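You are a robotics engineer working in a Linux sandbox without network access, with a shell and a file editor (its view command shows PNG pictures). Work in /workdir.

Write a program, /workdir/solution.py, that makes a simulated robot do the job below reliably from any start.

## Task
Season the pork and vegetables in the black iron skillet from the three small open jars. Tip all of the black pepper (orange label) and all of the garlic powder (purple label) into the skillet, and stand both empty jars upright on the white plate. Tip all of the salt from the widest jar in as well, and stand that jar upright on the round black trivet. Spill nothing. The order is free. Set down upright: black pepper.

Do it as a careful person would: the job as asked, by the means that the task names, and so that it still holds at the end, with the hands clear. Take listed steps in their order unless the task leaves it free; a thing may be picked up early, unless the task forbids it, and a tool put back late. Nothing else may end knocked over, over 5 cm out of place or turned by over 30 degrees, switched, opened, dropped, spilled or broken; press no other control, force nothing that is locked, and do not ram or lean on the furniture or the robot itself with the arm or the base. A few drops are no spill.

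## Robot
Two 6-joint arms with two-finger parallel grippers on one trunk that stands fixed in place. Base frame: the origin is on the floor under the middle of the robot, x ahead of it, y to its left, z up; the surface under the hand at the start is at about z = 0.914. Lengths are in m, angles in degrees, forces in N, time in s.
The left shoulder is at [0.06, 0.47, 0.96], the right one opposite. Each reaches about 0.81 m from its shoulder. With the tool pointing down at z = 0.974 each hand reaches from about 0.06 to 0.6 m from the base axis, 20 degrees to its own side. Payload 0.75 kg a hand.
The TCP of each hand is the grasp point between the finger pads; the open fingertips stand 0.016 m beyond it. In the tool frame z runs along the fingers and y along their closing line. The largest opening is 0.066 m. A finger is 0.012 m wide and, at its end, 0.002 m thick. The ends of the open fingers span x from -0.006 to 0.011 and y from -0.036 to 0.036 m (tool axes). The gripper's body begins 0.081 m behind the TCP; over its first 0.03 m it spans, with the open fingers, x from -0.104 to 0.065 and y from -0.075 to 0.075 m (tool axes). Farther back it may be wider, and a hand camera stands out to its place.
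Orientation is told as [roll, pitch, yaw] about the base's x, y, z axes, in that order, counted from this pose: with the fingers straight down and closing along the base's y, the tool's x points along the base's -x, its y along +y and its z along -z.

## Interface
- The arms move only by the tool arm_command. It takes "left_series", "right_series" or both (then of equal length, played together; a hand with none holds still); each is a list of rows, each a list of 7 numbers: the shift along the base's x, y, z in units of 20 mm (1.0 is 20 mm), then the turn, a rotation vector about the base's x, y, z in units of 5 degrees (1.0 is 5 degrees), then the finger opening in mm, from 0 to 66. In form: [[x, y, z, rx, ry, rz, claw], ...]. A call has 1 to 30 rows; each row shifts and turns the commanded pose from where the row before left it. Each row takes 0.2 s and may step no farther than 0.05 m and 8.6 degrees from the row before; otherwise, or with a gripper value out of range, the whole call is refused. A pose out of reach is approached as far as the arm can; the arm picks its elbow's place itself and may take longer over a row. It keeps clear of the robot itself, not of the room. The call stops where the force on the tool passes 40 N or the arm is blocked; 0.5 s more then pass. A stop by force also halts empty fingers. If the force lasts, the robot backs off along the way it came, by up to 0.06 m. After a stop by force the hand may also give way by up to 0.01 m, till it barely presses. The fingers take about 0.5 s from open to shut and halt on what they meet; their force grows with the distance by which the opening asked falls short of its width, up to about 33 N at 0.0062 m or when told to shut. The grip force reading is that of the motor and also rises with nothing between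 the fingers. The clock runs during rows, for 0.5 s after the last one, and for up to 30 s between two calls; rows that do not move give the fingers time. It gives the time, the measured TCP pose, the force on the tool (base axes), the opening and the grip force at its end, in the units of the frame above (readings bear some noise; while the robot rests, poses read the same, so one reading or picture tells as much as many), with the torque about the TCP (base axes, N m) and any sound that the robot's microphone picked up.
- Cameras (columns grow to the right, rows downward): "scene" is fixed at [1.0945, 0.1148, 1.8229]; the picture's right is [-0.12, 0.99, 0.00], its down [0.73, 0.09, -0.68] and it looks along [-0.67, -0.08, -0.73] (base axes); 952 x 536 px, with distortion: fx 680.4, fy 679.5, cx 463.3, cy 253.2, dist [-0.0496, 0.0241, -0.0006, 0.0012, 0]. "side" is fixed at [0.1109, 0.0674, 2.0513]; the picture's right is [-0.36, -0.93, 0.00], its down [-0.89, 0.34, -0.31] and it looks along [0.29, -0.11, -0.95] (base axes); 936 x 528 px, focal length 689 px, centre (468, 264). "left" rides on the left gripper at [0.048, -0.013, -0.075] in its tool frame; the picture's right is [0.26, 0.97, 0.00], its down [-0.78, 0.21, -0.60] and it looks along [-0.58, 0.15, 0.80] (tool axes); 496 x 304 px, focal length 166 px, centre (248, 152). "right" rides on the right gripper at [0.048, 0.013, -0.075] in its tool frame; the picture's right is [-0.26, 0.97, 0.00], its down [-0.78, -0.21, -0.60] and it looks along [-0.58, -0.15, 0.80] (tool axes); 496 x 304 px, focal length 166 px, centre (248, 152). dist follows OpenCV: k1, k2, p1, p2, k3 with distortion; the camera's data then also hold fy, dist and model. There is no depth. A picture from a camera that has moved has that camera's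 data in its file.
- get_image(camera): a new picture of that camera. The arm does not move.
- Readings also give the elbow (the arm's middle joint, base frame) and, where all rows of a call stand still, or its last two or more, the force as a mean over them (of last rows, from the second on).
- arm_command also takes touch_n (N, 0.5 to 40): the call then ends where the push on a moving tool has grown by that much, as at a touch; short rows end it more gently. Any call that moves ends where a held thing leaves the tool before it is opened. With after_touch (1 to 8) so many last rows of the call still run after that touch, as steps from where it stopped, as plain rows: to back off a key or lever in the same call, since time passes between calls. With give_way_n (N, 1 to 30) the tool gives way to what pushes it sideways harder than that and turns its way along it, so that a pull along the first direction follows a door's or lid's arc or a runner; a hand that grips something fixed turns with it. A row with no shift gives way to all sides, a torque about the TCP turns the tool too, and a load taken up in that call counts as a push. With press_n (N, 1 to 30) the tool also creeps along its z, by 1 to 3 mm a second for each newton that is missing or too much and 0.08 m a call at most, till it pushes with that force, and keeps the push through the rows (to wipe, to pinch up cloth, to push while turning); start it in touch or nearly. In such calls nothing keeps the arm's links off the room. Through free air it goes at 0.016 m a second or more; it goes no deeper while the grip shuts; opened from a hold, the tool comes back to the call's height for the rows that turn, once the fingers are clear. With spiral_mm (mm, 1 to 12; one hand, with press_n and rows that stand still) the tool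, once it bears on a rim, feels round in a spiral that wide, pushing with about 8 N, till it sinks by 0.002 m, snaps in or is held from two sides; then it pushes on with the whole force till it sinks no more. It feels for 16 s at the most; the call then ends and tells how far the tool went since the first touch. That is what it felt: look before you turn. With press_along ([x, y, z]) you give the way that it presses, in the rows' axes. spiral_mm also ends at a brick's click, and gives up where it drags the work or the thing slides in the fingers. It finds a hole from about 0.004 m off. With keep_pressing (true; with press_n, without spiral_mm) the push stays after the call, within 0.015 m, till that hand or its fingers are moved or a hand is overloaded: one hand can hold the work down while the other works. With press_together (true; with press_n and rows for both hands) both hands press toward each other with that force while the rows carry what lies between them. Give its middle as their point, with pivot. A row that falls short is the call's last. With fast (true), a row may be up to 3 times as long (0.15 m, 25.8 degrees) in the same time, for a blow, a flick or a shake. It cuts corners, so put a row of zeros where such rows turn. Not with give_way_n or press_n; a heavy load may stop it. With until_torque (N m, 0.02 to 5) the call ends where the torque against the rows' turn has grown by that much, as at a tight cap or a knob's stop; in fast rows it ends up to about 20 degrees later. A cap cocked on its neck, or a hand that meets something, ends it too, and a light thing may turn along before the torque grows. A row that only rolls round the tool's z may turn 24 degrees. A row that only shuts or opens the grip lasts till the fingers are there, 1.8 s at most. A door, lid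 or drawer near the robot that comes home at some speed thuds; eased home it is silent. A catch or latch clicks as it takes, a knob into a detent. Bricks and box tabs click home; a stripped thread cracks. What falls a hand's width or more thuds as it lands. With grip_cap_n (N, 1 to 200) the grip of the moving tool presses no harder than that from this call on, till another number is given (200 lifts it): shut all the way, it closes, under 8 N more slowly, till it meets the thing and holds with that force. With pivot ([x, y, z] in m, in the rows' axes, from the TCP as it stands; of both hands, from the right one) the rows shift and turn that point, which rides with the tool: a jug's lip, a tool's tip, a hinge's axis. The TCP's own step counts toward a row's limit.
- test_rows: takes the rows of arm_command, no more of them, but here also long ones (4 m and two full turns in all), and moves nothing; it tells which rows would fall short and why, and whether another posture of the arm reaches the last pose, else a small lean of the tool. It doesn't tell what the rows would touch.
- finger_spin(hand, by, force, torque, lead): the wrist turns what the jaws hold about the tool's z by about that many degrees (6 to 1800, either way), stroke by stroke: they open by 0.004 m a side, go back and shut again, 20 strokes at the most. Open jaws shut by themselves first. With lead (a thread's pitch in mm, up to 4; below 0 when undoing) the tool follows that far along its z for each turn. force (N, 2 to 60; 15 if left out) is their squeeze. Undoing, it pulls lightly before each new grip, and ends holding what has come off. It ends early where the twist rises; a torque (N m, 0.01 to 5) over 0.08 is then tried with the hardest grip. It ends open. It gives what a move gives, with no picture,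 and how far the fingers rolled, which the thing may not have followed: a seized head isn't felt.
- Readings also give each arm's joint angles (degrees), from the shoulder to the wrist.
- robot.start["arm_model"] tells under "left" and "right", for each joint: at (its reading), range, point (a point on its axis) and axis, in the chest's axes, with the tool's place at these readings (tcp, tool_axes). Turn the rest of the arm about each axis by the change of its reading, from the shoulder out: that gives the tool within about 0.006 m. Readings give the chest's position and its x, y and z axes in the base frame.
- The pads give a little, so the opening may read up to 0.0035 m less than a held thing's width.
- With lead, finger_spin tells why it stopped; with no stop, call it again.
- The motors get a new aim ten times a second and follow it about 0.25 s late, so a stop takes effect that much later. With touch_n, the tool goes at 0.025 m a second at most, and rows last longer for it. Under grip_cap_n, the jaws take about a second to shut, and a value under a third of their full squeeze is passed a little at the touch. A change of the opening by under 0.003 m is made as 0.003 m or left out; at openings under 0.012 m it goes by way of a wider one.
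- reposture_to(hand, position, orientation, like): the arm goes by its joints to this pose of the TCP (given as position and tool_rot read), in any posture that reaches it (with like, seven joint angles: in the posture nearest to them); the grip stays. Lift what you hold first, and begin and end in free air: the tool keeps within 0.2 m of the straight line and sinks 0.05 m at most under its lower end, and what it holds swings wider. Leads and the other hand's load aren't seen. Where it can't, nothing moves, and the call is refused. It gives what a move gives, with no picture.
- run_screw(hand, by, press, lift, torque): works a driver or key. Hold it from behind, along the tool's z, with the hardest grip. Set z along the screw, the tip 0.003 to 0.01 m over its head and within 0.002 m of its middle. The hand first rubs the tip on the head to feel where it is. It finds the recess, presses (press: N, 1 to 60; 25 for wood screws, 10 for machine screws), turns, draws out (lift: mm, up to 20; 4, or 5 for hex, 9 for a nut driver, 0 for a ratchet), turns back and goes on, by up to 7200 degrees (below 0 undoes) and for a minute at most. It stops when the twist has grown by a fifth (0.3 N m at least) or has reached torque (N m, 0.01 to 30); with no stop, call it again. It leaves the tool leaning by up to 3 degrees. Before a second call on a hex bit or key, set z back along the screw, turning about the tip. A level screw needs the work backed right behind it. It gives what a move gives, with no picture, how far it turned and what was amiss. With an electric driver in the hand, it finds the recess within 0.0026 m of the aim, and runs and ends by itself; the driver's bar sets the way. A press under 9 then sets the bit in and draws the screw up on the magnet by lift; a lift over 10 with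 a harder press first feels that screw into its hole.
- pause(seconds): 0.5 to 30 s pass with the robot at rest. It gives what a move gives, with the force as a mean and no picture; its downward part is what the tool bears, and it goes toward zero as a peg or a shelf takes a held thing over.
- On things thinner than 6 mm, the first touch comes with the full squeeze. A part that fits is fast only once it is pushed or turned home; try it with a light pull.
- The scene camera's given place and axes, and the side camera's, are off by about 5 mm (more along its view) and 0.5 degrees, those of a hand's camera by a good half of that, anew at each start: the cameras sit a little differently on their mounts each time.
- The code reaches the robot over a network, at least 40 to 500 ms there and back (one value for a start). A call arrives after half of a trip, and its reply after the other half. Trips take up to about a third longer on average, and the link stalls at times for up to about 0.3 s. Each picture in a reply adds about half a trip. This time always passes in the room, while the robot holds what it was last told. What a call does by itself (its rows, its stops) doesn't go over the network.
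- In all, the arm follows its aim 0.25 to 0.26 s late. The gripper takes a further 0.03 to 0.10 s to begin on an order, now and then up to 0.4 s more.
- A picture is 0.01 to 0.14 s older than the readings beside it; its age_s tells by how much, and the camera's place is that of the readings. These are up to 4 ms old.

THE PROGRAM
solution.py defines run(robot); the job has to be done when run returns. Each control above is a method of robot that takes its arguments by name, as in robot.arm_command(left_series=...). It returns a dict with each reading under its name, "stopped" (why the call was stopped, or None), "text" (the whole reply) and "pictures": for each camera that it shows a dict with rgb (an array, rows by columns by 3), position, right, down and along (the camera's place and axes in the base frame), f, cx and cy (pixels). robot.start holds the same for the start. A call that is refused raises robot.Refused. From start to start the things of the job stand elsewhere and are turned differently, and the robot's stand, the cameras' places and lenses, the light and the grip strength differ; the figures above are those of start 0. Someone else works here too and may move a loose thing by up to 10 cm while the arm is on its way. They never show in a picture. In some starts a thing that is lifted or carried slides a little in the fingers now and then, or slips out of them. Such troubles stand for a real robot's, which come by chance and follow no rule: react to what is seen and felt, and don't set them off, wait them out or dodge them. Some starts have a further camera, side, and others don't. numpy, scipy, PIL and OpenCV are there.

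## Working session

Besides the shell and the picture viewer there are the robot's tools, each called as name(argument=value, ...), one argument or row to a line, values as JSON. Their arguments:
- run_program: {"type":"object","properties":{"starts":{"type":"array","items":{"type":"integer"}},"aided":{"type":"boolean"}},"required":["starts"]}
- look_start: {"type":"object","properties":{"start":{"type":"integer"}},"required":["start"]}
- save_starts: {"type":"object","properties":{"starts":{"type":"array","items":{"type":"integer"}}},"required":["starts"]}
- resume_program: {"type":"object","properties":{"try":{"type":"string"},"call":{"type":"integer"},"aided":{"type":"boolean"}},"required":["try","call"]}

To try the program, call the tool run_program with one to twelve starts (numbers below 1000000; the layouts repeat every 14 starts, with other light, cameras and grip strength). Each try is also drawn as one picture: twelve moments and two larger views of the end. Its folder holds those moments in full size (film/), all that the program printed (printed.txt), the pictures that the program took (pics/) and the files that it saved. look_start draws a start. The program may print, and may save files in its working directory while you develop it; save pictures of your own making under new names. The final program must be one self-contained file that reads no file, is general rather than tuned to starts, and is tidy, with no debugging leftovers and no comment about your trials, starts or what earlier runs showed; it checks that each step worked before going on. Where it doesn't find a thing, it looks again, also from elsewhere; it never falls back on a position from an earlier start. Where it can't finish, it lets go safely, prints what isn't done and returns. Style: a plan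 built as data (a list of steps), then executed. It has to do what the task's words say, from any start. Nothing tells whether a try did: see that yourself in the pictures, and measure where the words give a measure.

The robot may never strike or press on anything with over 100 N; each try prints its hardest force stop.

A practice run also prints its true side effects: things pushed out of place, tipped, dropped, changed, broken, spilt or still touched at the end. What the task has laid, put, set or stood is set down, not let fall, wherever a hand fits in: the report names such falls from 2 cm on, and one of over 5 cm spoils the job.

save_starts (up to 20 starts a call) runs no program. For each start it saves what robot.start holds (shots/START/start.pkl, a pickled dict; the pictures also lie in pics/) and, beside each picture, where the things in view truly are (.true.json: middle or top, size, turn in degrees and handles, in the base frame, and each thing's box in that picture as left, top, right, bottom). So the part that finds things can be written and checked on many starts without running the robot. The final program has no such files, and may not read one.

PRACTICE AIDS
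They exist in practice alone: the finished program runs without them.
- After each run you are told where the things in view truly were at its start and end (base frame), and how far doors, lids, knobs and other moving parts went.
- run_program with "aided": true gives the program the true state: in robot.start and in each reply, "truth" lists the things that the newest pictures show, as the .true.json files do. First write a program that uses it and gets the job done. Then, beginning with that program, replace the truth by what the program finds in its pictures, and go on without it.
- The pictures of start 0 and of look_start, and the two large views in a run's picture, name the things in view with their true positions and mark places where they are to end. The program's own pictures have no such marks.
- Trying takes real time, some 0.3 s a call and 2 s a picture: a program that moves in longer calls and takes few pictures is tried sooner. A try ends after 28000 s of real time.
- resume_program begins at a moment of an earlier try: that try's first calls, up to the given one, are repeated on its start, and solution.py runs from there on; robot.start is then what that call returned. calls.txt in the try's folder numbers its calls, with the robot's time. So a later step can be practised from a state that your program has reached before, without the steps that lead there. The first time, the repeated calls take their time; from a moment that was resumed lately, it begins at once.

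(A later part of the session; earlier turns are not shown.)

```bash
cd /workdir; ls; cat src/a_head.py src/b_vision.py
```

```text
an2.py
cand.pkl
col.py
common.py
crops.py
ev1.py
ev2.py
ev3.py
exp1.py
exp2.py
exp3.py
explib.py
fing.py
geo.py
hc.py
kin.py
mont.py
mv.py
ov.py
pics
runs
sh.py
shots
simplan.py
solution.py
src
start0
unwrap.py
v
"""Season the skillet from three open jars and stand the empty jars on plate and trivet.

The fixed cameras give a rough map of the counter. Each jar is then taken from the side
with the hand camera on top, so that the camera guides the grasp and looks into the held
jar. A roll of the wrist tips the jar over the skillet; it is set down by feel.
"""
from dataclasses import dataclass

import cv2
import numpy as np
from scipy.optimize import least_squares
from scipy.spatial.transform import Rotation

COUNTER_Z = 0.914
UP = np.array([0.0, 0.0, 1.0])
WORK_AREA = (0.22, 0.86, -0.58, 0.62)   # x from, x to, y from, y to


@dataclass(frozen=True)
class Kind:
    """A round thing. Heights count from its foot; the rim is the circle that is seen."""
    name: str
    radius: float
    height: float
    rim_radius: float
    rim_height: float
    floor: float = 0.0      # dishes: the height at which things rest on them
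    colours: tuple = ()     # jars: ring, label, label's inside, label's hem, grains


# Colours are red, green and blue in percent of the counter's.
PEPPER = Kind("black pepper jar", 0.020, 0.086, 0.0176, 0.071, colours=(
    (33, 33, 33), (90, 68, 43), (43, 37, 29), (70, 55, 37), (28, 28, 28)))
GARLIC = Kind("garlic powder jar", 0.020, 0.086, 0.0176, 0.071, colours=(
    (58, 53, 76), (52, 46, 66), (39, 35, 46), (49, 43, 64), (64, 59, 47)))
SALT = Kind("salt jar", 0.027, 0.080, 0.0245, 0.066, colours=(
    (120, 122, 128), (90, 91, 95), (61, 63, 67), (37, 41, 49), (68, 72, 77)))
SKILLET = Kind("skillet", 0.130, 0.049, 0.129, 0.048, floor=0.006)
PLATE = Kind("plate", 0.100, 0.020, 0.0995, 0.019, floor=0.008)
TRIVET = Kind("trivet", 0.090, 0.018, 0.090, 0.014, floor=0.018)
JARS = (PEPPER, GARLIC, SALT)
DISHES = (SKILLET, PLATE, TRIVET)
LABEL_HEIGHTS = (0.025, 0.031, 0.057)   # lower edge, top of the hem, upper edge
LABEL_ARC = 200
GRAIN_HEIGHTS = (0.004, 0.018)


# ---------------------------------------------------------------- geometry

def turn(rotvec):
    return cv2.Rodrigues(np.asarray(rotvec, float))[0]


def rotvec_of(matrix):
    return Rotation.from_matrix(matrix).as_rotvec()


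def heading(azimuth):
    a = np.radians(azimuth)
    return np.array([np.cos(a), np.sin(a), 0.0])


def spokes(count):
    a = np.arange(count) * 2 * np.pi / count
    return np.stack([np.cos(a), np.sin(a), np.zeros(count)], axis=1)


def at_height(point, z):
    return np.array([point[0], point[1], z])


def apart(a, b):
    """Distance of two points as seen from above."""
    return float(np.hypot(a[0] - b[0], a[1] - b[1]))


# ---------------------------------------------------------------- vision

def ramp(value, low, high):
    return np.clip((value - low) / (high - low), 0.0, 1.0)


def ridge(inside, on, outside):
    """Near one where a line is brighter than both of its sides."""
    rise = 0.75 * np.minimum(on - inside, on - outside) + 0.125 * (2 * on - inside - outside)
    return np.clip(np.tanh(rise), -0.3, 1.0)


class View:
    """A picture with its camera. Colours are logarithms, relative to the counter's."""

    def __init__(self, picture):
        self.position = np.array(picture["position"], float)
        self.axes = np.array([picture["right"], picture["down"], picture["along"]], float)
        self.focal = np.array([picture["f"], picture.get("fy", picture["f"])], float)
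        self.middle = np.array([picture["cx"], picture["cy"]], float) - 0.5
        self.dist = picture.get("dist")
        self.rgb = np.asarray(picture["rgb"], np.float32)
        self.free = np.ones(self.rgb.shape[:2], np.float32)
        self.logs = np.log((self.rgb + 15) / (self.counter_colour() + 15)).astype(np.float32)
        self.light = self.logs.mean(axis=2)
        red, green, blue = np.moveaxis(cv2.GaussianBlur(self.logs, (0, 0), 0.7), 2, 0)
        self.warm = red - blue
        self.purple = np.minimum(red, blue) - green

    def counter_colour(self):
        points = Grid((0.35, 0.8, -0.45, 0.45), 0.008).points(COUNTER_Z)
        seen = self.sample(self.free, points) > 0.99
        colours = self.sample(self.rgb, points)[seen]
        if len(colours) < 100:
            colours = self.rgb.reshape(-1, 3)
        light = colours.sum(axis=1)
        return np.median(colours[light >= 0.6 * np.percentile(light, 80)], axis=0)

    def project(self, points):
        local = (np.asarray(points, float) - self.position) @ self.axes.T
        depth = np.maximum(local[..., 2], 1e-3)
        x, y = np.clip(local[..., 0] / depth, -9, 9), np.clip(local[..., 1] / depth, -9, 9)
        if self.dist is not None:
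            k1, k2, p1, p2, k3 = self.dist
            r2 = x * x + y * y
            gain = 1 + r2 * (k1 + r2 * (k2 + r2 * k3))
            x, y = (x * gain + 2 * p1 * x * y + p2 * (r2 + 2 * x * x),
                    y * gain + p1 * (r2 + 2 * y * y) + 2 * p2 * x * y)
        return np.stack([x, y], axis=-1) * self.focal + self.middle

    def rays(self, pixels):
        flat = (pixels - self.middle) / self.focal
        if self.dist is not None:
            r2 = (flat ** 2).sum(axis=-1, keepdims=True)
            flat = flat / (1 + r2 * (self.dist[0] + r2 * self.dist[1]))
        return flat @ self.axes[:2] + self.axes[2]

    def sample(self, image, points):
        """The image's values at a table of points in the room; zero outside the picture."""
        pixels = np.clip(self.project(points), -9, 9999).astype(np.float32)
        return cv2.remap(image, pixels[..., 0], pixels[..., 1], cv2.INTER_LINEAR)

    def hide(self, solids):
        """Marks the convex solids, each given by its corners, as blocking the view."""
        for corners in solids:
            corners = corners[(corners - self.position) @ self.axes[2] > 0.01]
            if len(corners) > 2:
                hull = cv2.convexHull(self.project(corners).astype(np.int32))
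                cv2.fillConvexPoly(self.free, hull, 0.0)

    def rim_image(self, kind):
        """An image in which the thing's rim is bright; one is a clear contrast."""
        if kind is PEPPER:
            return -self.light / 0.3
        if kind is GARLIC:
            return (self.purple - 0.35 * self.light) / 0.15
        if kind in (SALT, PLATE):
            return (self.light - 0.6 * self.warm) / 0.12
        return -self.light / 0.4

    def tint_image(self, kind):
        """How well each pixel's colour fits the thing, from 0 to 1."""
        if kind is PEPPER:
            return ramp(self.warm, 0.15, 0.4)
        if kind is GARLIC:
            return ramp(self.purple, 0.03, 0.12) * ramp(-self.warm, 0.05, 0.2)
        if kind is SALT:
            return (ramp(-self.warm, 0.03, 0.12) * ramp(self.light, -1.2, -0.8)
                    * ramp(-self.purple, -0.1, -0.04))
        if kind is PLATE:
            return ramp(self.light - 1.5 * np.maximum(self.warm, -0.15), -0.1, 0.1)
        return ramp(-self.light, 0.25, 0.55) * ramp(-np.abs(self.warm), -0.5, -0.35)


class Grid:
    """Evenly spaced places in a rectangle of the counter."""

    def __init__(self, area, step):
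        self.step = step
        self.x, self.y = np.meshgrid(np.arange(area[0], area[1], step),
                                     np.arange(area[2], area[3], step), indexing="ij")

    @classmethod
    def around(cls, point, reach, step):
        return cls((point[0] - reach, point[0] + reach, point[1] - reach, point[1] + reach), step)

    def points(self, z):
        return np.stack([self.x, self.y, np.full_like(self.x, z)], axis=-1)

    def shifted(self, layer, offset):
        """At each place, the layer's value at that offset from it."""
        move = np.float32([[1, 0, -offset[1] / self.step], [0, 1, -offset[0] / self.step]])
        return cv2.warpAffine(layer, move, layer.shape[::-1])

    def mean_within(self, layer, radius, inner=-1.0):
        span = np.arange(-int(radius / self.step), int(radius / self.step) + 1) * self.step
        distance = np.hypot(span[:, None], span[None, :])
        kernel = ((distance <= radius) & (distance > inner)).astype(np.float32)
        return cv2.filter2D(layer, -1, kernel / kernel.sum(), borderType=cv2.BORDER_CONSTANT)

    def distance_to(self, point):
        return np.hypot(self.x - point[0], self.y - point[1])

    def best(self, score):
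        index = np.unravel_index(np.argmax(score), score.shape)
        return np.array([self.x[index], self.y[index]]), float(score[index])


def detail(logs, blur):
    """Brightness and two hues of a picture of colour logarithms, less their local mean."""
    red, green, blue = np.moveaxis(logs, 2, 0)
    channels = np.stack([(red + green + blue) / 3, 1.5 * (red - blue),
                         3.0 * ((red + blue) / 2 - green)], axis=2).astype(np.float32)
    return cv2.GaussianBlur(channels, (0, 0), 0.7) - cv2.GaussianBlur(channels, (0, 0), blur)


def draw_jar(view, jar, foot, corner, size):
    """How the jar would look in a window of the picture, for several turns of its label."""
    columns, rows = np.meshgrid(np.arange(2 * size[0]), np.arange(2 * size[1]))
    rays = view.rays(np.stack([columns, rows], axis=-1) / 2 - 0.25 + corner)
    drift = rays[..., :2] / np.minimum(rays[..., 2:], -0.05)    # sideways per unit of height
    base = (view.position - foot)[:2] - drift * (view.position - foot)[2]
    slope = np.maximum((drift ** 2).sum(axis=-1), 1e-9)
    nearest = -(base * drift).sum(axis=-1) / slope              # height of the closest approach

    def offset(height):
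        return base + drift * height[..., None]

    def distance(low, high):
        return np.linalg.norm(offset(np.clip(nearest, low, high)), axis=-1)

    low, high = jar.rim_height - 0.0012, jar.rim_height + 0.0012
    widest = np.maximum(distance(low, low), distance(high, high))
    ring = (distance(low, high) < jar.rim_radius + 0.0014) & (widest > jar.rim_radius - 0.0014)
    grains = distance(*GRAIN_HEIGHTS) < jar.radius - 0.0035
    chord = np.sqrt(np.maximum(jar.radius ** 2 - distance(-9, 9) ** 2, 0) / slope)
    ring_colour, outside, inside, hem, grain_colour = np.float32(jar.colours) / 100
    drawings = []
    for facing in spokes(8):
        picture = np.ones(chord.shape + (3,), np.float32)
        for height, colour, in_front in ((nearest - chord, inside, False),
                                         (nearest + chord, outside, True)):
            label = ((chord > 0) & (height > LABEL_HEIGHTS[0]) & (height < LABEL_HEIGHTS[2])
                     & (offset(height) @ facing[:2] > jar.radius * np.cos(np.radians(LABEL_ARC / 2))))
            if not in_front:
                picture[grains] = grain_colour
            picture[label] = colour
            picture[label & (height < LABEL_HEIGHTS[1])] = np.minimum(hem, colour)
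        picture[ring] = ring_colour
        drawings.append(np.log(cv2.resize(picture, tuple(size), interpolation=cv2.INTER_AREA)))
    return drawings


def drawing_match(view, jar, grid, foot_z):
    """At each place, how well a drawing of the jar standing there matches the picture."""
    score = np.zeros(grid.x.shape, np.float32)
    points = grid.points(foot_z + jar.height / 2)
    distance = view.position[2] - foot_z - jar.height / 2
    tile = max(int(0.17 * distance / grid.step), 2)
    blur = 0.012 * view.focal[0] / np.linalg.norm(view.position - points.mean(axis=(0, 1)))
    picture = detail(view.logs, blur) * view.free[..., None]
    outline = np.concatenate([spokes(12) * (jar.radius + 0.003) + UP * z
                              for z in (0.0, jar.rim_height)])
    for i in range(0, score.shape[0], tile):
        for j in range(0, score.shape[1], tile):
            part = points[i:i + tile, j:j + tile]
            if view.sample(view.free, part).max() < 1:
                continue
            middle = part.mean(axis=(0, 1))
            foot = at_height(middle, foot_z)
            pixels = view.project(foot + outline)
            corner = np.floor(pixels.min(axis=0))
            size = (pixels.max(axis=0) - corner + 2).astype(int)
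            corners = view.project(part) - view.project(middle) + corner
            first = np.floor(corners.min(axis=(0, 1))).astype(int)
            extent = np.ceil(corners.max(axis=(0, 1))).astype(int) - first + size + 1
            if extent.max() > 300:
                continue
            window = cv2.warpAffine(picture, np.float32([[1, 0, -first[0]], [0, 1, -first[1]]]),
                                    tuple(extent))
            mask = np.zeros(size[::-1], np.float32)
            cv2.fillConvexPoly(mask, cv2.convexHull(np.int32(np.round(pixels - corner))), 1.0)
            energy = cv2.matchTemplate((window ** 2).sum(axis=2), mask, cv2.TM_CCORR)
            match = 0.0
            for drawing in draw_jar(view, jar, foot, corner, size):
                pad = int(2 * blur) + 1
                drawing = np.pad(drawing, ((pad, pad), (pad, pad), (0, 0)))
                pattern = detail(drawing, blur)[pad:-pad, pad:-pad] * mask[..., None]
                own = (pattern ** 2).sum()
                match = np.maximum(match, cv2.matchTemplate(window, pattern, cv2.TM_CCORR)
                                   / np.sqrt(own * (np.maximum(energy, 0) + 0.1 * own)))
            at = (corners - first).astype(np.float32)
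            score[i:i + tile, j:j + tile] = cv2.remap(match, at[..., 0], at[..., 1], cv2.INTER_LINEAR)
    return score


def jar_score(view, jar, grid, foot_z):
    """At each place, the evidence for that jar standing there: drawing, ring and colour."""
    layer = view.sample(view.rim_image(jar), grid.points(foot_z + jar.rim_height))
    ring = np.mean([ridge(*(grid.shifted(layer, spoke * (jar.rim_radius + step))
                            for step in (-0.0045, 0.0, 0.0045))) for spoke in spokes(24)], axis=0)
    tint = view.sample(view.tint_image(jar), grid.points(foot_z + jar.height / 2))
    share = grid.mean_within(tint, jar.radius) - grid.mean_within(tint, 0.06, inner=0.045)
    floor = 0.25 if jar is SALT else 0.85   # the pale salt jar needs every cue
    return (drawing_match(view, jar, grid, foot_z)
            * (floor + (1 - floor) * ramp(cv2.dilate(ring, np.ones((3, 3))), 0.0, 0.5))
            * (floor + (1 - floor) * ramp(share, 0.0, 0.1)))


def dish_score(view, dish, grid, foot_z):
    """At each place, the evidence for that dish lying there: its outline and its colour."""
    points = grid.points(foot_z + dish.rim_height)
    layer, free = view.sample(view.rim_image(dish), points), view.sample(view.free, points)
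    edge, count, directions = 0.0, 0.0, spokes(48)
    for spoke in directions:
        inner, outer = spoke * (dish.rim_radius - 0.005), spoke * (dish.rim_radius + 0.005)
        seen = (grid.shifted(free, inner) > 0.99) & (grid.shifted(free, outer) > 0.99)
        edge = edge + np.tanh(grid.shifted(layer, inner) - grid.shifted(layer, outer)) * seen
        count = count + seen
    edge = edge / np.maximum(count, 0.4 * len(directions))
    share = (grid.mean_within(view.sample(view.tint_image(dish), points) * free, dish.radius)
             / np.maximum(grid.mean_within(free, dish.radius), 0.2))
    return (np.maximum(edge, 0.0) * ramp(share, 0.3, 0.7)).astype(np.float32)


def score_map(view, kind, grid, foot_z=COUNTER_Z):
    return (jar_score if kind in JARS else dish_score)(view, kind, grid, foot_z)


def fit_rim(view, kind, centre, reach, rise, axes=np.eye(3)):
    """Finds the middle of the thing's rim in space, its distance told by its size.

    The search goes so far sideways (reach) and along the rim's axis (rise) from the given
    centre; the rim lies in the plane of the first two axes. Gives the middle and a score.
    """
    image, circle = view.rim_image(kind), spokes(48) @ axes.T
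    steps = (-0.0035, 0.0, 0.0035) if kind in JARS else (-0.003, 0.003)
    for count in (max(int(reach / 0.0012), 4), 4, 4):
        across, along = np.linspace(-reach, reach, 2 * count + 1), np.linspace(-rise, rise, 9)
        sight = centre - view.position
        shifts = np.stack(np.meshgrid(across, across, along), axis=-1).reshape(-1, 3)
        centres = (centre + shifts[:, :2] @ axes[:, :2].T
                   + shifts[:, 2:] * sight / (sight @ axes[:, 2]))
        rings = [centres[:, None] + circle * (kind.rim_radius + step) for step in steps]
        seen = view.sample(view.free, rings[-1]) > 0.99
        values = [view.sample(image, ring) for ring in rings]
        if kind in JARS:
            contrast = ridge(*(value / 2 for value in values))
        else:
            contrast = np.tanh((values[0] - values[1]) / 2)
        score = (contrast * seen).sum(axis=1) / np.maximum(seen.sum(axis=1), 0.35 * len(circle))
        centre = centres[np.argmax(score)]
        reach, rise = 1.3 * reach / count, rise / 3
    return centre, float(score.max())
```

```bash
cd /workdir; cat src/c_arm.py src/d_plan.py
```

```text
# ---------------------------------------------------------------- arms

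# A pose is [x, y, z, azimuth, pitch, roll]: the fingers point along the azimuth and by the
# pitch below the level. A roll of 180 or -180 degrees puts the hand camera on top.
# Joints are [waist, upper arm's elevation, elbow's bend, forearm roll, wrist bend, wrist roll].

OPEN = 0.066
JOINT_LOW = np.radians([-120, 12, 38, -165, 14, -165])      # also keeps elbow and wrist bent
JOINT_HIGH = np.radians([120, 150, 160, 165, 120, 165])
JOINT_PLAY = np.radians([0.12, 1.05, 0.55, 0.15, 0.15, 0.15])   # how far friction makes each lag
HAND_BALLS = np.array([                 # x, y, z in the tool frame, and radius
    (0, -0.055, -0.095, 0.025), (0, 0, -0.095, 0.025), (0, 0.055, -0.095, 0.025),
    (0, 0, -0.13, 0.035), (0, 0, -0.17, 0.035), (0, 0, -0.2, 0.035),
    (-0.05, 0, -0.125, 0.02), (-0.087, 0, -0.115, 0.028), (0.048, 0, -0.08, 0.024)])
FINGER_BALLS = np.array([               # y counts outward from the pad
    (0, 0.001, 0.012, 0.005), (0, 0.004, 0.0, 0.007), (0, 0.008, -0.014, 0.01),
    (0, 0.013, -0.03, 0.014), (0, 0.02, -0.055, 0.022)])
FINGER_CORNERS = np.array([
    (0.009, -0.002, 0.019), (-0.008, -0.002, 0.019), (0.009, 0.006, 0.019), (0.018, 0.028, -0.025),
    (0.022, 0.048, -0.05), (0.02, 0.06, -0.07), (0.02, -0.002, -0.07), (-0.02, -0.002, -0.07),
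    (-0.02, 0.06, -0.07)])
ALONG_FOREARM = np.array([[0.0, 0, 1], [0, 1, 0], [-1, 0, 0]])     # tool axes with a straight wrist


class Setback(Exception):
    """A step did not work out."""


def pose_at(position, azimuth, pitch, roll):
    return np.array([*position, azimuth, pitch, roll], float)


def moved(pose, shift):
    return np.concatenate([pose[:3] + shift, pose[3:]])


def axes_of(pose):
    return Rotation.from_euler("ZYX", pose[3:], degrees=True).as_matrix() @ ALONG_FOREARM


def between(*poses):
    """Closely spaced poses on straight lines through the given ones."""
    dense = [poses[0]]
    for start, end in zip(poses, poses[1:]):
        count = max(np.linalg.norm(end[:3] - start[:3]) / 0.02, np.abs(end[3:] - start[3:]).max() / 6)
        dense.extend(np.linspace(start, end, int(np.ceil(count)) + 1)[1:])
    return dense


def strain(joints):
    """By how many degrees the worst joint leaves its comfortable range."""
    return float(np.degrees(np.maximum(JOINT_LOW - joints, joints - JOINT_HIGH).max().clip(0)))


class Arm:
    """One arm: its kinematics, its shape, and moves that make up for the joints' friction."""

    def __init__(self, robot, side):
        self.robot, self.side, self.reading = robot, side, robot.start
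        model = robot.start["arm_model"][side]
        shoulder, elbow, wrist = (np.array(model["point"][i]) for i in (1, 3, 5))
        self.shoulder = shoulder + robot.start["chest position"]
        self.upper, self.fore = np.linalg.norm(elbow - shoulder), np.linalg.norm(wrist - elbow)
        self.hand = np.linalg.norm(model["tcp"] - wrist)
        self.home = self.joints()
        self.lag = np.zeros(6)      # where each motor's aim stands within its play
        self.claw = OPEN            # the opening asked for
        self.aim = None             # the pose asked for last
        self.jar = None             # what the hand holds
        self.jar_foot = self.jar_axis = None    # the held jar, in the tool frame

    def position(self):
        return np.array(self.reading[self.side + "_position"], float)

    def axes(self):
        angles = self.reading[self.side + "_tool_rot"]
        return Rotation.from_euler("xyz", angles, degrees=True).as_matrix() * [-1, 1, -1]

    def width(self):
        return self.reading[self.side + "_width"]

    def joints(self):
        return self.solve(self.position(), self.axes())

    def bearing(self, point):
        return np.degrees(np.arctan2(point[1] - self.shoulder[1], point[0] - self.shoulder[0]))

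    def solve(self, position, axes):
        """The joints for a place of the tool. Beyond reach the elbow's bend is negative."""
        x, y, z = position - self.hand * axes[:, 2] - self.shoulder
        cosine = (x * x + y * y + z * z - self.upper ** 2 - self.fore ** 2) / (2 * self.upper * self.fore)
        bend = np.arccos(np.clip(cosine, -1, 1)) - 4 * max(cosine - 1, 0)
        waist = np.arctan2(y, x)
        elevation = np.arctan2(z, np.hypot(x, y)) + np.arctan2(
            self.fore * np.sin(bend), self.upper + self.fore * np.cos(bend))
        m = (turn((0, 0, waist)) @ turn((0, bend - elevation, 0))).T @ axes @ ALONG_FOREARM.T
        return np.array([waist, elevation, bend, np.arctan2(m[1, 0], -m[2, 0]),
                         np.arccos(np.clip(m[0, 0], -1, 1)), np.arctan2(m[0, 1], m[0, 2])])

    def route(self, *poses):
        return np.array([self.solve(pose[:3], axes_of(pose)) for pose in between(*poses)])

    def place(self, joints):
        """The tool's position and axes, and the elbow's position."""
        waist, elevation, bend, roll, wrist, spin = joints
        plane = turn((0, 0, waist))
        elbow = self.shoulder + self.upper * plane @ [np.cos(elevation), 0, np.sin(elevation)]
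        forearm = plane @ turn((0, bend - elevation, 0))
        axes = forearm @ turn((roll, 0, 0)) @ turn((0, wrist, 0)) @ turn((spin, 0, 0)) @ ALONG_FOREARM
        return elbow + self.fore * forearm[:, 0] + self.hand * axes[:, 2], axes, elbow

    def balls(self, joints, opening):
        """Hand and forearm as balls: rows of x, y, z, radius."""
        position, axes, elbow = self.place(joints)
        finger = FINGER_BALLS + [0, opening / 2, 0, 0]
        local = np.vstack([HAND_BALLS, finger, finger * [1, -1, 1, 1]])
        forearm = np.linspace(position - self.hand * axes[:, 2], elbow, 7)[1:]
        return np.vstack([np.column_stack([position + local[:, :3] @ axes.T, local[:, 3]]),
                          np.column_stack([forearm, np.full(len(forearm), 0.035)])])

    def jar_line(self, position, axes):
        """The foot and the axis of the held jar, with the tool at that place."""
        return position + axes @ self.jar_foot, axes @ self.jar_axis

    def call(self, method, **arguments):
        try:
            self.reading = getattr(self.robot, method)(**arguments)
        except self.robot.Refused as refusal:
            raise Setback(f"the {self.side} arm refused a move: {refusal}") from None
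        return self.reading

    def follow(self, route, speed):
        """Runs along the joint route, at so many metres a second at the most."""
        joints, rows = self.joints(), []
        position, axes, _ = self.place(joints + self.lag)
        for goal in route:
            self.lag = np.clip(self.lag + 8 * (goal - joints), -JOINT_PLAY, JOINT_PLAY)
            next_position, next_axes, _ = self.place(goal + self.lag)
            shift, spin = next_position - position, np.degrees(rotvec_of(next_axes @ axes.T))
            count = int(max(np.linalg.norm(shift) / (0.2 * speed), np.linalg.norm(spin) / 8)) + 1
            rows += [[*map(float, shift / count / 0.02), *map(float, spin / count / 5),
                      self.claw * 1000]] * count
            joints, position, axes = goal, next_position, next_axes
        for first in range(0, len(rows), 30):
            self.call("arm_command", **{self.side + "_series": rows[first:first + 30]})
            if self.jar is not None and not self.grips(self.jar):
                lost, self.jar = self.jar, None
                raise Setback(f"the {lost.name} slipped out of the fingers")
            if self.reading["stopped"]:
                self.lag = np.zeros(6)
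                raise Setback(f"the {self.side} arm was stopped: {self.reading['stopped']}")
        self.arrived(route[-1])

    def arrived(self, joints):
        position, axes, _ = self.place(joints)
        if (np.linalg.norm(self.position() - position) > 0.04
                or np.linalg.norm(rotvec_of(self.axes() @ axes.T)) > np.radians(10)):
            raise Setback(f"the {self.side} arm fell short of its goal")

    def move(self, *poses, speed=0.12, within=None):
        """Goes in straight lines through the poses; corrects till it is within that of the last."""
        route = self.route(self.aim, *poses)
        self.follow(route[1:] if len(route) > 1 else route, speed)
        self.aim = poses[-1]
        for _ in range(3):
            if within is None or np.linalg.norm(self.position() - self.aim[:3]) <= within:
                break
            self.follow(route[-1:], speed)

    def set_claw(self, *openings):
        self.claw = openings[-1]
        rows = [[0.0] * 6 + [opening * 1000] for opening in (*openings, self.claw, self.claw)]
        self.call("arm_command", **{self.side + "_series": rows})

    def grips(self, jar):
        return -0.009 < self.width() - 2 * jar.radius < 0.004


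# ---------------------------------------------------------------- planning of moves

GRIP_PITCHES = (45, 38)
SLEWS = (13, 19, 26, 34, 44)    # the hand stays this far off the arm's plane, so the wrist stays bent
ROOM = 0.03                     # more clearance than this counts as no better
CARRY_Z = 1.075
PLATE_SPOT = 0.036              # each of the two jars stands this far from the plate's middle
TIPPING = ((0, 45), (40, 33), (75, 18), (110, 6), (140, -4), (172, -13))    # roll, pitch


def clearance(balls, places):
    """The smallest gap between the balls and the things at their places."""
    least = np.inf
    for kind, foot in places.items():
        out = np.hypot(balls[:, 0] - foot[0], balls[:, 1] - foot[1]) - kind.radius
        if kind is SKILLET:
            out = np.maximum(out, -0.025 - out)
        up = balls[:, 2] - foot[2] - kind.height
        gap = np.where((out > 0) & (up > 0), np.hypot(out, up), np.maximum(out, up))
        least = min(least, (gap - balls[:, 3]).min())
    return least


def merit(arm, route, places, opening, jar=None):
    """Clearance along the route in metres, less a price for strained joints."""
    balls = np.vstack([arm.balls(joints, opening) for joints in route])
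    room = min(clearance(balls, places), (balls[:, 2] - balls[:, 3]).min() - COUNTER_Z)
    if jar is not None:
        lines = [arm.jar_line(*arm.place(joints)[:2]) for joints in route]
        balls = np.array([[*(foot + axis * height), jar.radius] for foot, axis in lines
                          for height in (0.01, jar.height / 2, jar.height - 0.01)])
        room = min(room, clearance(balls, {kind: foot for kind, foot in places.items()
                                           if kind not in (PLATE, TRIVET)}))
    return min(room, ROOM) - 0.001 * strain(route)


def others(places, kind):
    return {other: foot for other, foot in places.items() if other is not kind}


def hand_turns(arm, point, pitches=GRIP_PITCHES):
    """The orientations worth trying for a hand at the point, each with a small price."""
    for pitch in pitches:
        for slew in SLEWS:
            for sense in (1, -1):
                price = 0.0001 * abs(slew - 19) + 0.0006 * abs(pitch - pitches[0])
                yield price, (arm.bearing(point) + sense * slew, pitch, sense * 180)


def grip_pose(jar, foot, orientation):
    pose = pose_at(foot + UP * (jar.rim_height - 0.014), *orientation)
    return moved(pose, 0.003 * axes_of(pose)[:, 2])


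def backed_off(pose, distance):
    return moved(pose, -distance * axes_of(pose)[:, 2])


def best_grip(arm, jar, foot, places):
    """The merit and the orientation of the best way to reach in and out around a jar."""
    def value(price, orientation):
        pose = grip_pose(jar, foot, orientation)
        return merit(arm, arm.route(backed_off(pose, 0.08), pose), others(places, jar), OPEN) - price
    return max((value(*choice), choice[1]) for choice in hand_turns(arm, foot))


def best_spot(arm, jar, dish, places, follower=None):
    """The merit and the offset from the dish's middle of the best place for a jar.

    A jar that is to follow has to stay within reach, and needs the opposite place.
    """
    middle = places[dish] + UP * dish.floor
    if dish is not PLATE:
        return best_grip(arm, jar, middle, places)[0], np.zeros(3)

    def value(offset):
        merits = [best_grip(arm, jar, middle + offset, places)[0]]
        merits += [min(apart(middle + offset, foot) - jar.radius - kind.radius, ROOM)
                   for kind, foot in others(places, jar).items() if kind in JARS]
        if follower is not None:
            later = {**places, jar: middle + offset}
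            merits += [best_grip(arm, follower, places[follower], later)[0],
                       best_grip(arm, follower, middle - offset, later)[0]]
        return min(merits) + 0.1 * np.mean(merits)

    offsets = spokes(12) * PLATE_SPOT
    values = [value(offset) for offset in offsets]
    return max(values), offsets[int(np.argmax(values))]


def within_reach(arm, pose):
    """The pose, drawn toward the shoulder as far as the elbow needs."""
    for _ in range(30):
        if arm.route(pose)[0][2] >= JOINT_LOW[2]:
            break
        pose = moved(pose, -0.005 * heading(arm.bearing(pose)))
    return pose


def best_tipping(arm, sense, places):
    """Poses that roll the held jar from upright to mouth down over the skillet."""
    bearing = arm.bearing(places[SKILLET])

    def poses(slew, short, height):
        landing = at_height(places[SKILLET] - short * heading(bearing), height)
        result = []
        for roll, pitch in TIPPING:
            pose = pose_at(landing, bearing + sense * slew, pitch, sense * (180 - roll))
            lean = axes_of(pose) @ arm.jar_axis * [1, 1, 0]
            pose = moved(pose, -0.05 * lean / max(np.linalg.norm(lean), 0.6))
            result.append(within_reach(arm, pose) if roll < 100 else pose)
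        return result

    def value(slew, short, height):
        route = arm.route(*poses(slew, short, height))[::2]
        return (merit(arm, route, others(places, arm.jar), 2 * arm.jar.radius, arm.jar)
                - 0.15 * short - 0.2 * (height - CARRY_Z) - 0.0001 * slew)

    return poses(*max(((slew, short, CARRY_Z + extra) for slew in (15, 22, 30)
                       for short in (0.0, 0.02, 0.04) for extra in (0.0, 0.02, 0.04)),
                      key=lambda choice: value(*choice)))


def best_swing(arm, goal, places):
    """A joint route to the goal, arched upward as far as the things beneath require."""
    start = arm.joints()
    share = np.linspace(0, 1, int(np.degrees(np.abs(goal - start).max()) / 3) + 4)
    share = (share - 0.08 * np.sin(2 * np.pi * share))[:, None]
    arch = np.minimum(np.minimum(share, 1 - share) * 5, 1) * np.eye(6)[1]
    routes = [start + share * (goal - start) + arch * np.radians(lift) for lift in (0, 4, 8, 14)]
    values = [merit(arm, route[1:-1], others(places, arm.jar), arm.width(), arm.jar) - 0.001 * index
              for index, route in enumerate(routes)]
    return routes[int(np.argmax(values))][1:]
```

```bash
cd /workdir; cat common.py sh.py ev1.py simplan.py; ls runs runs/005_start5 runs/005_start5/pics; cat shots/0/pics/000_scene.true.json | head -c 3000
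```

```text
import pickle,json,glob,numpy as np,cv2
from mont import mont
def load(s):
    d=pickle.load(open(f'shots/{s}/start.pkl','rb'))
    T={}
    for f in glob.glob(f'shots/{s}/pics/*.true.json'):
        for t in json.load(open(f))['things']: T[t['name']]=t
    return d,T
def proj(c,P):
    P=np.asarray(P,float)-np.asarray(c['position'])
    x,y,z=P@np.asarray(c['right']),P@np.asarray(c['down']),P@np.asarray(c['along'])
    x,y=x/z,y/z
    if 'dist' in c:
        k1,k2,p1,p2,k3=c['dist']; r=x*x+y*y; k=1+k1*r+k2*r*r+k3*r**3
        x,y=x*k+2*p1*x*y+p2*(r+2*x*x),y*k+p1*(r+2*y*y)+2*p2*x*y
    return np.stack([c['cx']+c['f']*x,c['cy']+c.get('fy',c['f'])*y],-1)
np.set_printoptions(precision=4,suppress=True,linewidth=200)
def circ(c,r,z,n=90):
    a=np.linspace(0,2*np.pi,n,endpoint=False)
    return np.stack([c[0]+r*np.cos(a),c[1]+r*np.sin(a),np.full(n,z)],1)
def draw(im,c,P,col,sc=1,closed=True):
    z=(P-np.asarray(c['position']))@np.asarray(c['along'])
    uv=(proj(c,P)+0.5)*sc-0.5
    for (u,v),zz in zip(uv,z):
        if zz>0.01 and abs(u)<5000 and abs(v)<5000: cv2.circle(im,(int(round(u)),int(round(v))),0 if sc<3 else 1,col,-1)
def loadlog(d):
    L=pickle.load(open(d+'/log.pkl','rb')); T={}
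    for tag,r in L:
        for t in r.get('truth',[]): T.setdefault(t['name'],t)
    return L,T
def overlay(c,T,sc):
    im=cv2.resize(c['rgb'],None,fx=sc,fy=sc,interpolation=cv2.INTER_CUBIC)
    for n,t in T.items():
        p=t['centre']
        if 'jar' in n:
            for z in t['foot_top_z']: draw(im,c,circ(p,t['size'][0]/2,z,30),(255,0,0),sc)
        if n=='side plate': draw(im,c,circ(p,0.1,0.934),(255,0,0),sc)
        if n=='trivet': draw(im,c,circ(p,0.09,0.932),(255,0,0),sc)
        if n=='iron skillet': draw(im,c,circ([p[0]-0.0625,p[1]],0.13,0.964),(255,0,0),sc)
    return im
import sys,cv2
from mont import mont
# sh.py dir cols scale names...
d,cols,sc=sys.argv[1],int(sys.argv[2]),float(sys.argv[3])
import glob
ims=[]
for n in sys.argv[4:]:
    for f in sorted(glob.glob(f'{d}/{n}.png')):
        i=cv2.imread(f)[...,::-1].copy(); cv2.putText(i,f.split('/')[-1][:-4],(4,14),0,0.45,(255,255,0),1); ims.append(i)
mont(ims,cols,'v/s.png',sc)
from common import *
import os,sys,time
exec(open('src/a_head.py').read()); exec(open('src/b_vision.py').read())
NM={PEPPER:'black pepper jar',GARLIC:'garlic powder jar',SALT:'coarse salt jar',SKILLET:'iron skillet',PLATE:'side plate',TRIVET:'trivet'}
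if __name__=='__main__':
  S=sorted(map(int,os.listdir('shots'))); res={}
  kinds=[k for k in NM if len(sys.argv)<2 or any(a in k.name for a in sys.argv[1:])]
  for s in S:
    d,T=load(s)
    for cam in('scene','side'):
        if cam not in d['pictures']: continue
        v=View(d['pictures'][cam])
        for k in kinds:
            g=Grid(WORK_AREA,0.002 if k in JARS else 0.004); m=score_map(v,k,g)
            p=np.array(T[NM[k]]['centre'])-([0.0625,0,0] if k is SKILLET else 0)
            near=g.distance_to(p)<0.035
            a,sa=g.best(m*near); b,sb=g.best(m*~near)
            res.setdefault((k.name,cam),[]).append((sa/max(sb,1e-3),s,sa,sb,apart(a,p),b-p[:2]))
  for k,r in res.items():
    r.sort(key=lambda x:x[0]); A=np.array([x[2:5] for x in r])
    print(k,'true',np.percentile(A[:,0],[0,10,50]).round(2),'false',np.percentile(A[:,1],[50,90,100]).round(2),'err',np.percentile(A[:,2],[50,100]).round(3))
    print('    ',' | '.join('%d %.2f/%.2f %s'%(x[1],x[2],x[3],x[5].round(2)) for x in r[:4]))
from common import *
import time
for f in('a_head','b_vision','c_arm','d_plan'): exec(open(f'src/{f}.py').read())
NM={PEPPER:'black pepper jar',GARLIC:'garlic powder jar',SALT:'coarse salt jar',SKILLET:'iron skillet',PLATE:'side plate',TRIVET:'trivet'}
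def true_places(T): return {k:at_height(np.array(T[n]['centre'])-([0.0625,0,0] if k is SKILLET else 0),COUNTER_Z) for k,n in NM.items()}
class R: pass
if __name__=='__main__':
  for s in range(14):
    d,T=load(s); r=R(); r.start=d; pl=true_places(T); t0=time.time()
    L,Rr=Arm(r,'left'),Arm(r,'right')
    if s==0: print(np.degrees(L.joints()),L.place(L.joints())[0],L.position(),L.upper,L.fore,L.hand)
    opts=[(min(best_grip(L,a,pl[a],pl)[0],best_spot(L,a,PLATE,pl,b)[0]),a.name,a,b) for a,b in((PEPPER,GARLIC),(GARLIC,PEPPER))]
    _,_,a,b=max(opts); out='%d order %s'%(s,[round(o[0]*1000) for o in opts])
    for arm,j,dish,f in((L,a,PLATE,b),(L,b,PLATE,None),(Rr,SALT,TRIVET,None)):
        m,o=best_grip(arm,j,pl[j],pl); g=grip_pose(j,pl[j],o); A=axes_of(g)
        arm.jar=j; arm.jar_foot=A.T@(pl[j]-g[:3]); arm.jar_axis=A.T@UP
        tp=best_tipping(arm,np.sign(o[2]),pl); rt=arm.route(*tp); mt=merit(arm,rt,others(pl,j),2*j.radius,j)
        ms,off=best_spot(arm,j,dish,pl,f); pl[j]=pl[dish]+UP*dish.floor+off
        out+=' | %s g%d(%d,%d) tip%d st%d z%.3f spot%d'%(j.name[:3],m*1000,o[0]-arm.bearing(g),o[1],mt*1000,strain(rt),tp[-1][2],ms*1000)
    print(out,'%.1fs'%(time.time()-t0))
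runs:
003_start5
004_start3
004_start4
005_start5

runs/005_start5:
calls.txt
film
film.png
log.pkl
out.txt
pics
printed.txt
solution.py

runs/005_start5/pics:
000_left.json
000_left.png
000_right.json
000_right.png
000_scene.json
000_scene.png
000_side.json
000_side.png
004_left.json
004_left.png
006_left.json
006_left.png
009_left.json
009_left.png
011_left.json
011_left.png
014_left.json
014_left.png
015_side.json
015_side.png
017_left.json
017_left.png
018_side.json
018_side.png
021_left.json
021_left.png
023_left.json
023_left.png
024_side.json
024_side.png
027_left.json
027_left.png
028_side.json
028_side.png
031_left.json
031_left.png
032_side.json
032_side.png
034_left.json
034_left.png
035_side.json
035_side.png
036_scene.json
036_scene.png
038_left.json
038_left.png
039_side.json
039_side.png
042_left.json
042_left.png
043_side.json
043_side.png
044_scene.json
044_scene.png
046_left.json
046_left.png
047_side.json
047_side.png
050_left.json
050_left.png
051_side.json
051_side.png
052_scene.json
052_scene.png
054_left.json
054_left.png
055_side.json
055_side.png
056_scene.json
056_scene.png
058_left.json
058_left.png
061_left.json
061_left.png
066_left.json
066_left.png
067_side.json
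067_side.png
071_side.json
071_side.png
073_side.json
073_side.png
076_side.json
076_side.png
078_side.json
078_side.png
080_left.json
080_left.png
082_scene.json
082_scene.png
086_right.json
086_right.png
088_right.json
088_right.png
091_right.json
091_right.png
093_right.json
093_right.png
095_right.json
095_right.png
096_side.json
096_side.png
099_right.json
099_right.png
100_side.json
100_side.png
103_right.json
103_right.png
105_right.json
105_right.png
106_side.json
106_side.png
109_right.json
109_right.png
110_side.json
110_side.png
112_right.json
112_right.png
113_side.json
113_side.png
116_right.json
116_right.png
117_side.json
117_side.png
118_scene.json
118_scene.png
120_right.json
120_right.png
121_side.json
121_side.png
123_right.json
123_right.png
124_side.json
124_side.png
125_scene.json
125_scene.png
127_right.json
127_right.png
128_side.json
128_side.png
130_right.json
130_right.png
131_side.json
131_side.png
133_scene.json
133_scene.png
135_right.json
135_right.png
136_side.json
136_side.png
137_scene.json
137_scene.png
139_right.json
139_right.png
141_right.json
141_right.png
146_right.json
146_right.png
147_side.json
147_side.png
151_side.json
151_side.png
153_side.json
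153_side.png
155_side.json
155_side.png
157_side.json
157_side.png
160_right.json
160_right.png
161_scene.json
161_scene.png
{"time_s": 0.0, "things": [{"name": "coarse salt jar", "centre": [0.543, -0.256, 0.954], "size": [0.054, 0.054, 0.08], "yaw": -42.0, "tilt": 0, "foot_top_z": [0.914, 0.994], "box": [243, 317, 287, 373]}, {"name": "iron skillet", "centre": [0.523, 0.0, 0.945], "size": [0.385, 0.26, 0.062], "yaw": 0.0, "tilt": 0, "foot_top_z": [0.914, 0.976], "handles": [[0.668, 0.0, 0.968]], "box": [354, 254, 520, 467]}, {"name": "trivet", "centre": [0.377, -0.278, 0.923], "size": [0.18, 0.18, 0.018], "yaw": 102.0, "tilt": 0, "foot_top_z": [0.914, 0.932], "box": [231, 234, 338, 316]}, {"name": "garlic powder jar", "centre": [0.481, 0.166, 0.957], "size": [0.04, 0.04, 0.086], "yaw": -177.0, "tilt": 0, "foot_top_z": [0.914, 1.0], "box": [527, 317, 557, 365]}, {"name": "side plate", "centre": [0.389, 0.339, 0.924], "size": [0.2, 0.197, 0.02], "yaw": -99.0, "tilt": 0, "foot_top_z": [0.914, 0.934], "box": [587, 265, 711, 364]}, {"name": "black pepper jar", "centre": [0.557, 0.309, 0.957], "size": [0.04, 0.04, 0.086], "yaw": -144.0, "tilt": 0, "foot_top_z": [0.914, 1.0], "box": [619, 366, 657, 417]}, {"name": "rice glass", "centre": [0.44, -0.75, 0.96], "size": [0.08, 0.078, 0.092], "yaw": -90.0, "tilt": 0, "foot_top_z": [0.914, 1.006], "box": [-35, 227, 38, 295]}, {"name": "oven mode dial", "centre": [0.267, -0.63, 0.812], "handles": [[0.264, -0.63, 0.812]], "moves": "turns", "axis": [1.0, 0.0, 0.0], "pivot": [0.278, -0.63, 0.812], "now": 0.0, "shut_open": [0.0, 270.0]}, {"name": "rear left burner knob", "centre": [0.619, -0.493, 0.925], "handles": [[0.619, -0.493, 0.934]], "moves": "turns", "axis": [0.0, 0.0, 1.0], "pivot": [0.619, -0.493, 0.916], "now": 0.0, "shut_open":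 [0.0, 150.0], "box": [89, 367, 120, 394]}, {"name": "front left burner knob", "centre": [0.619, -0.593, 0.925], "handles": [[0.619, -0.593, 0.934]], "moves": "turns", "axis": [0.0, 0.0, 1.0], "pivot": [0.619, -0.593, 0.916], "now": 0.0, "shut_open": [0.0, 150.0], "box": [28, 360, 60, 387]}]}
```

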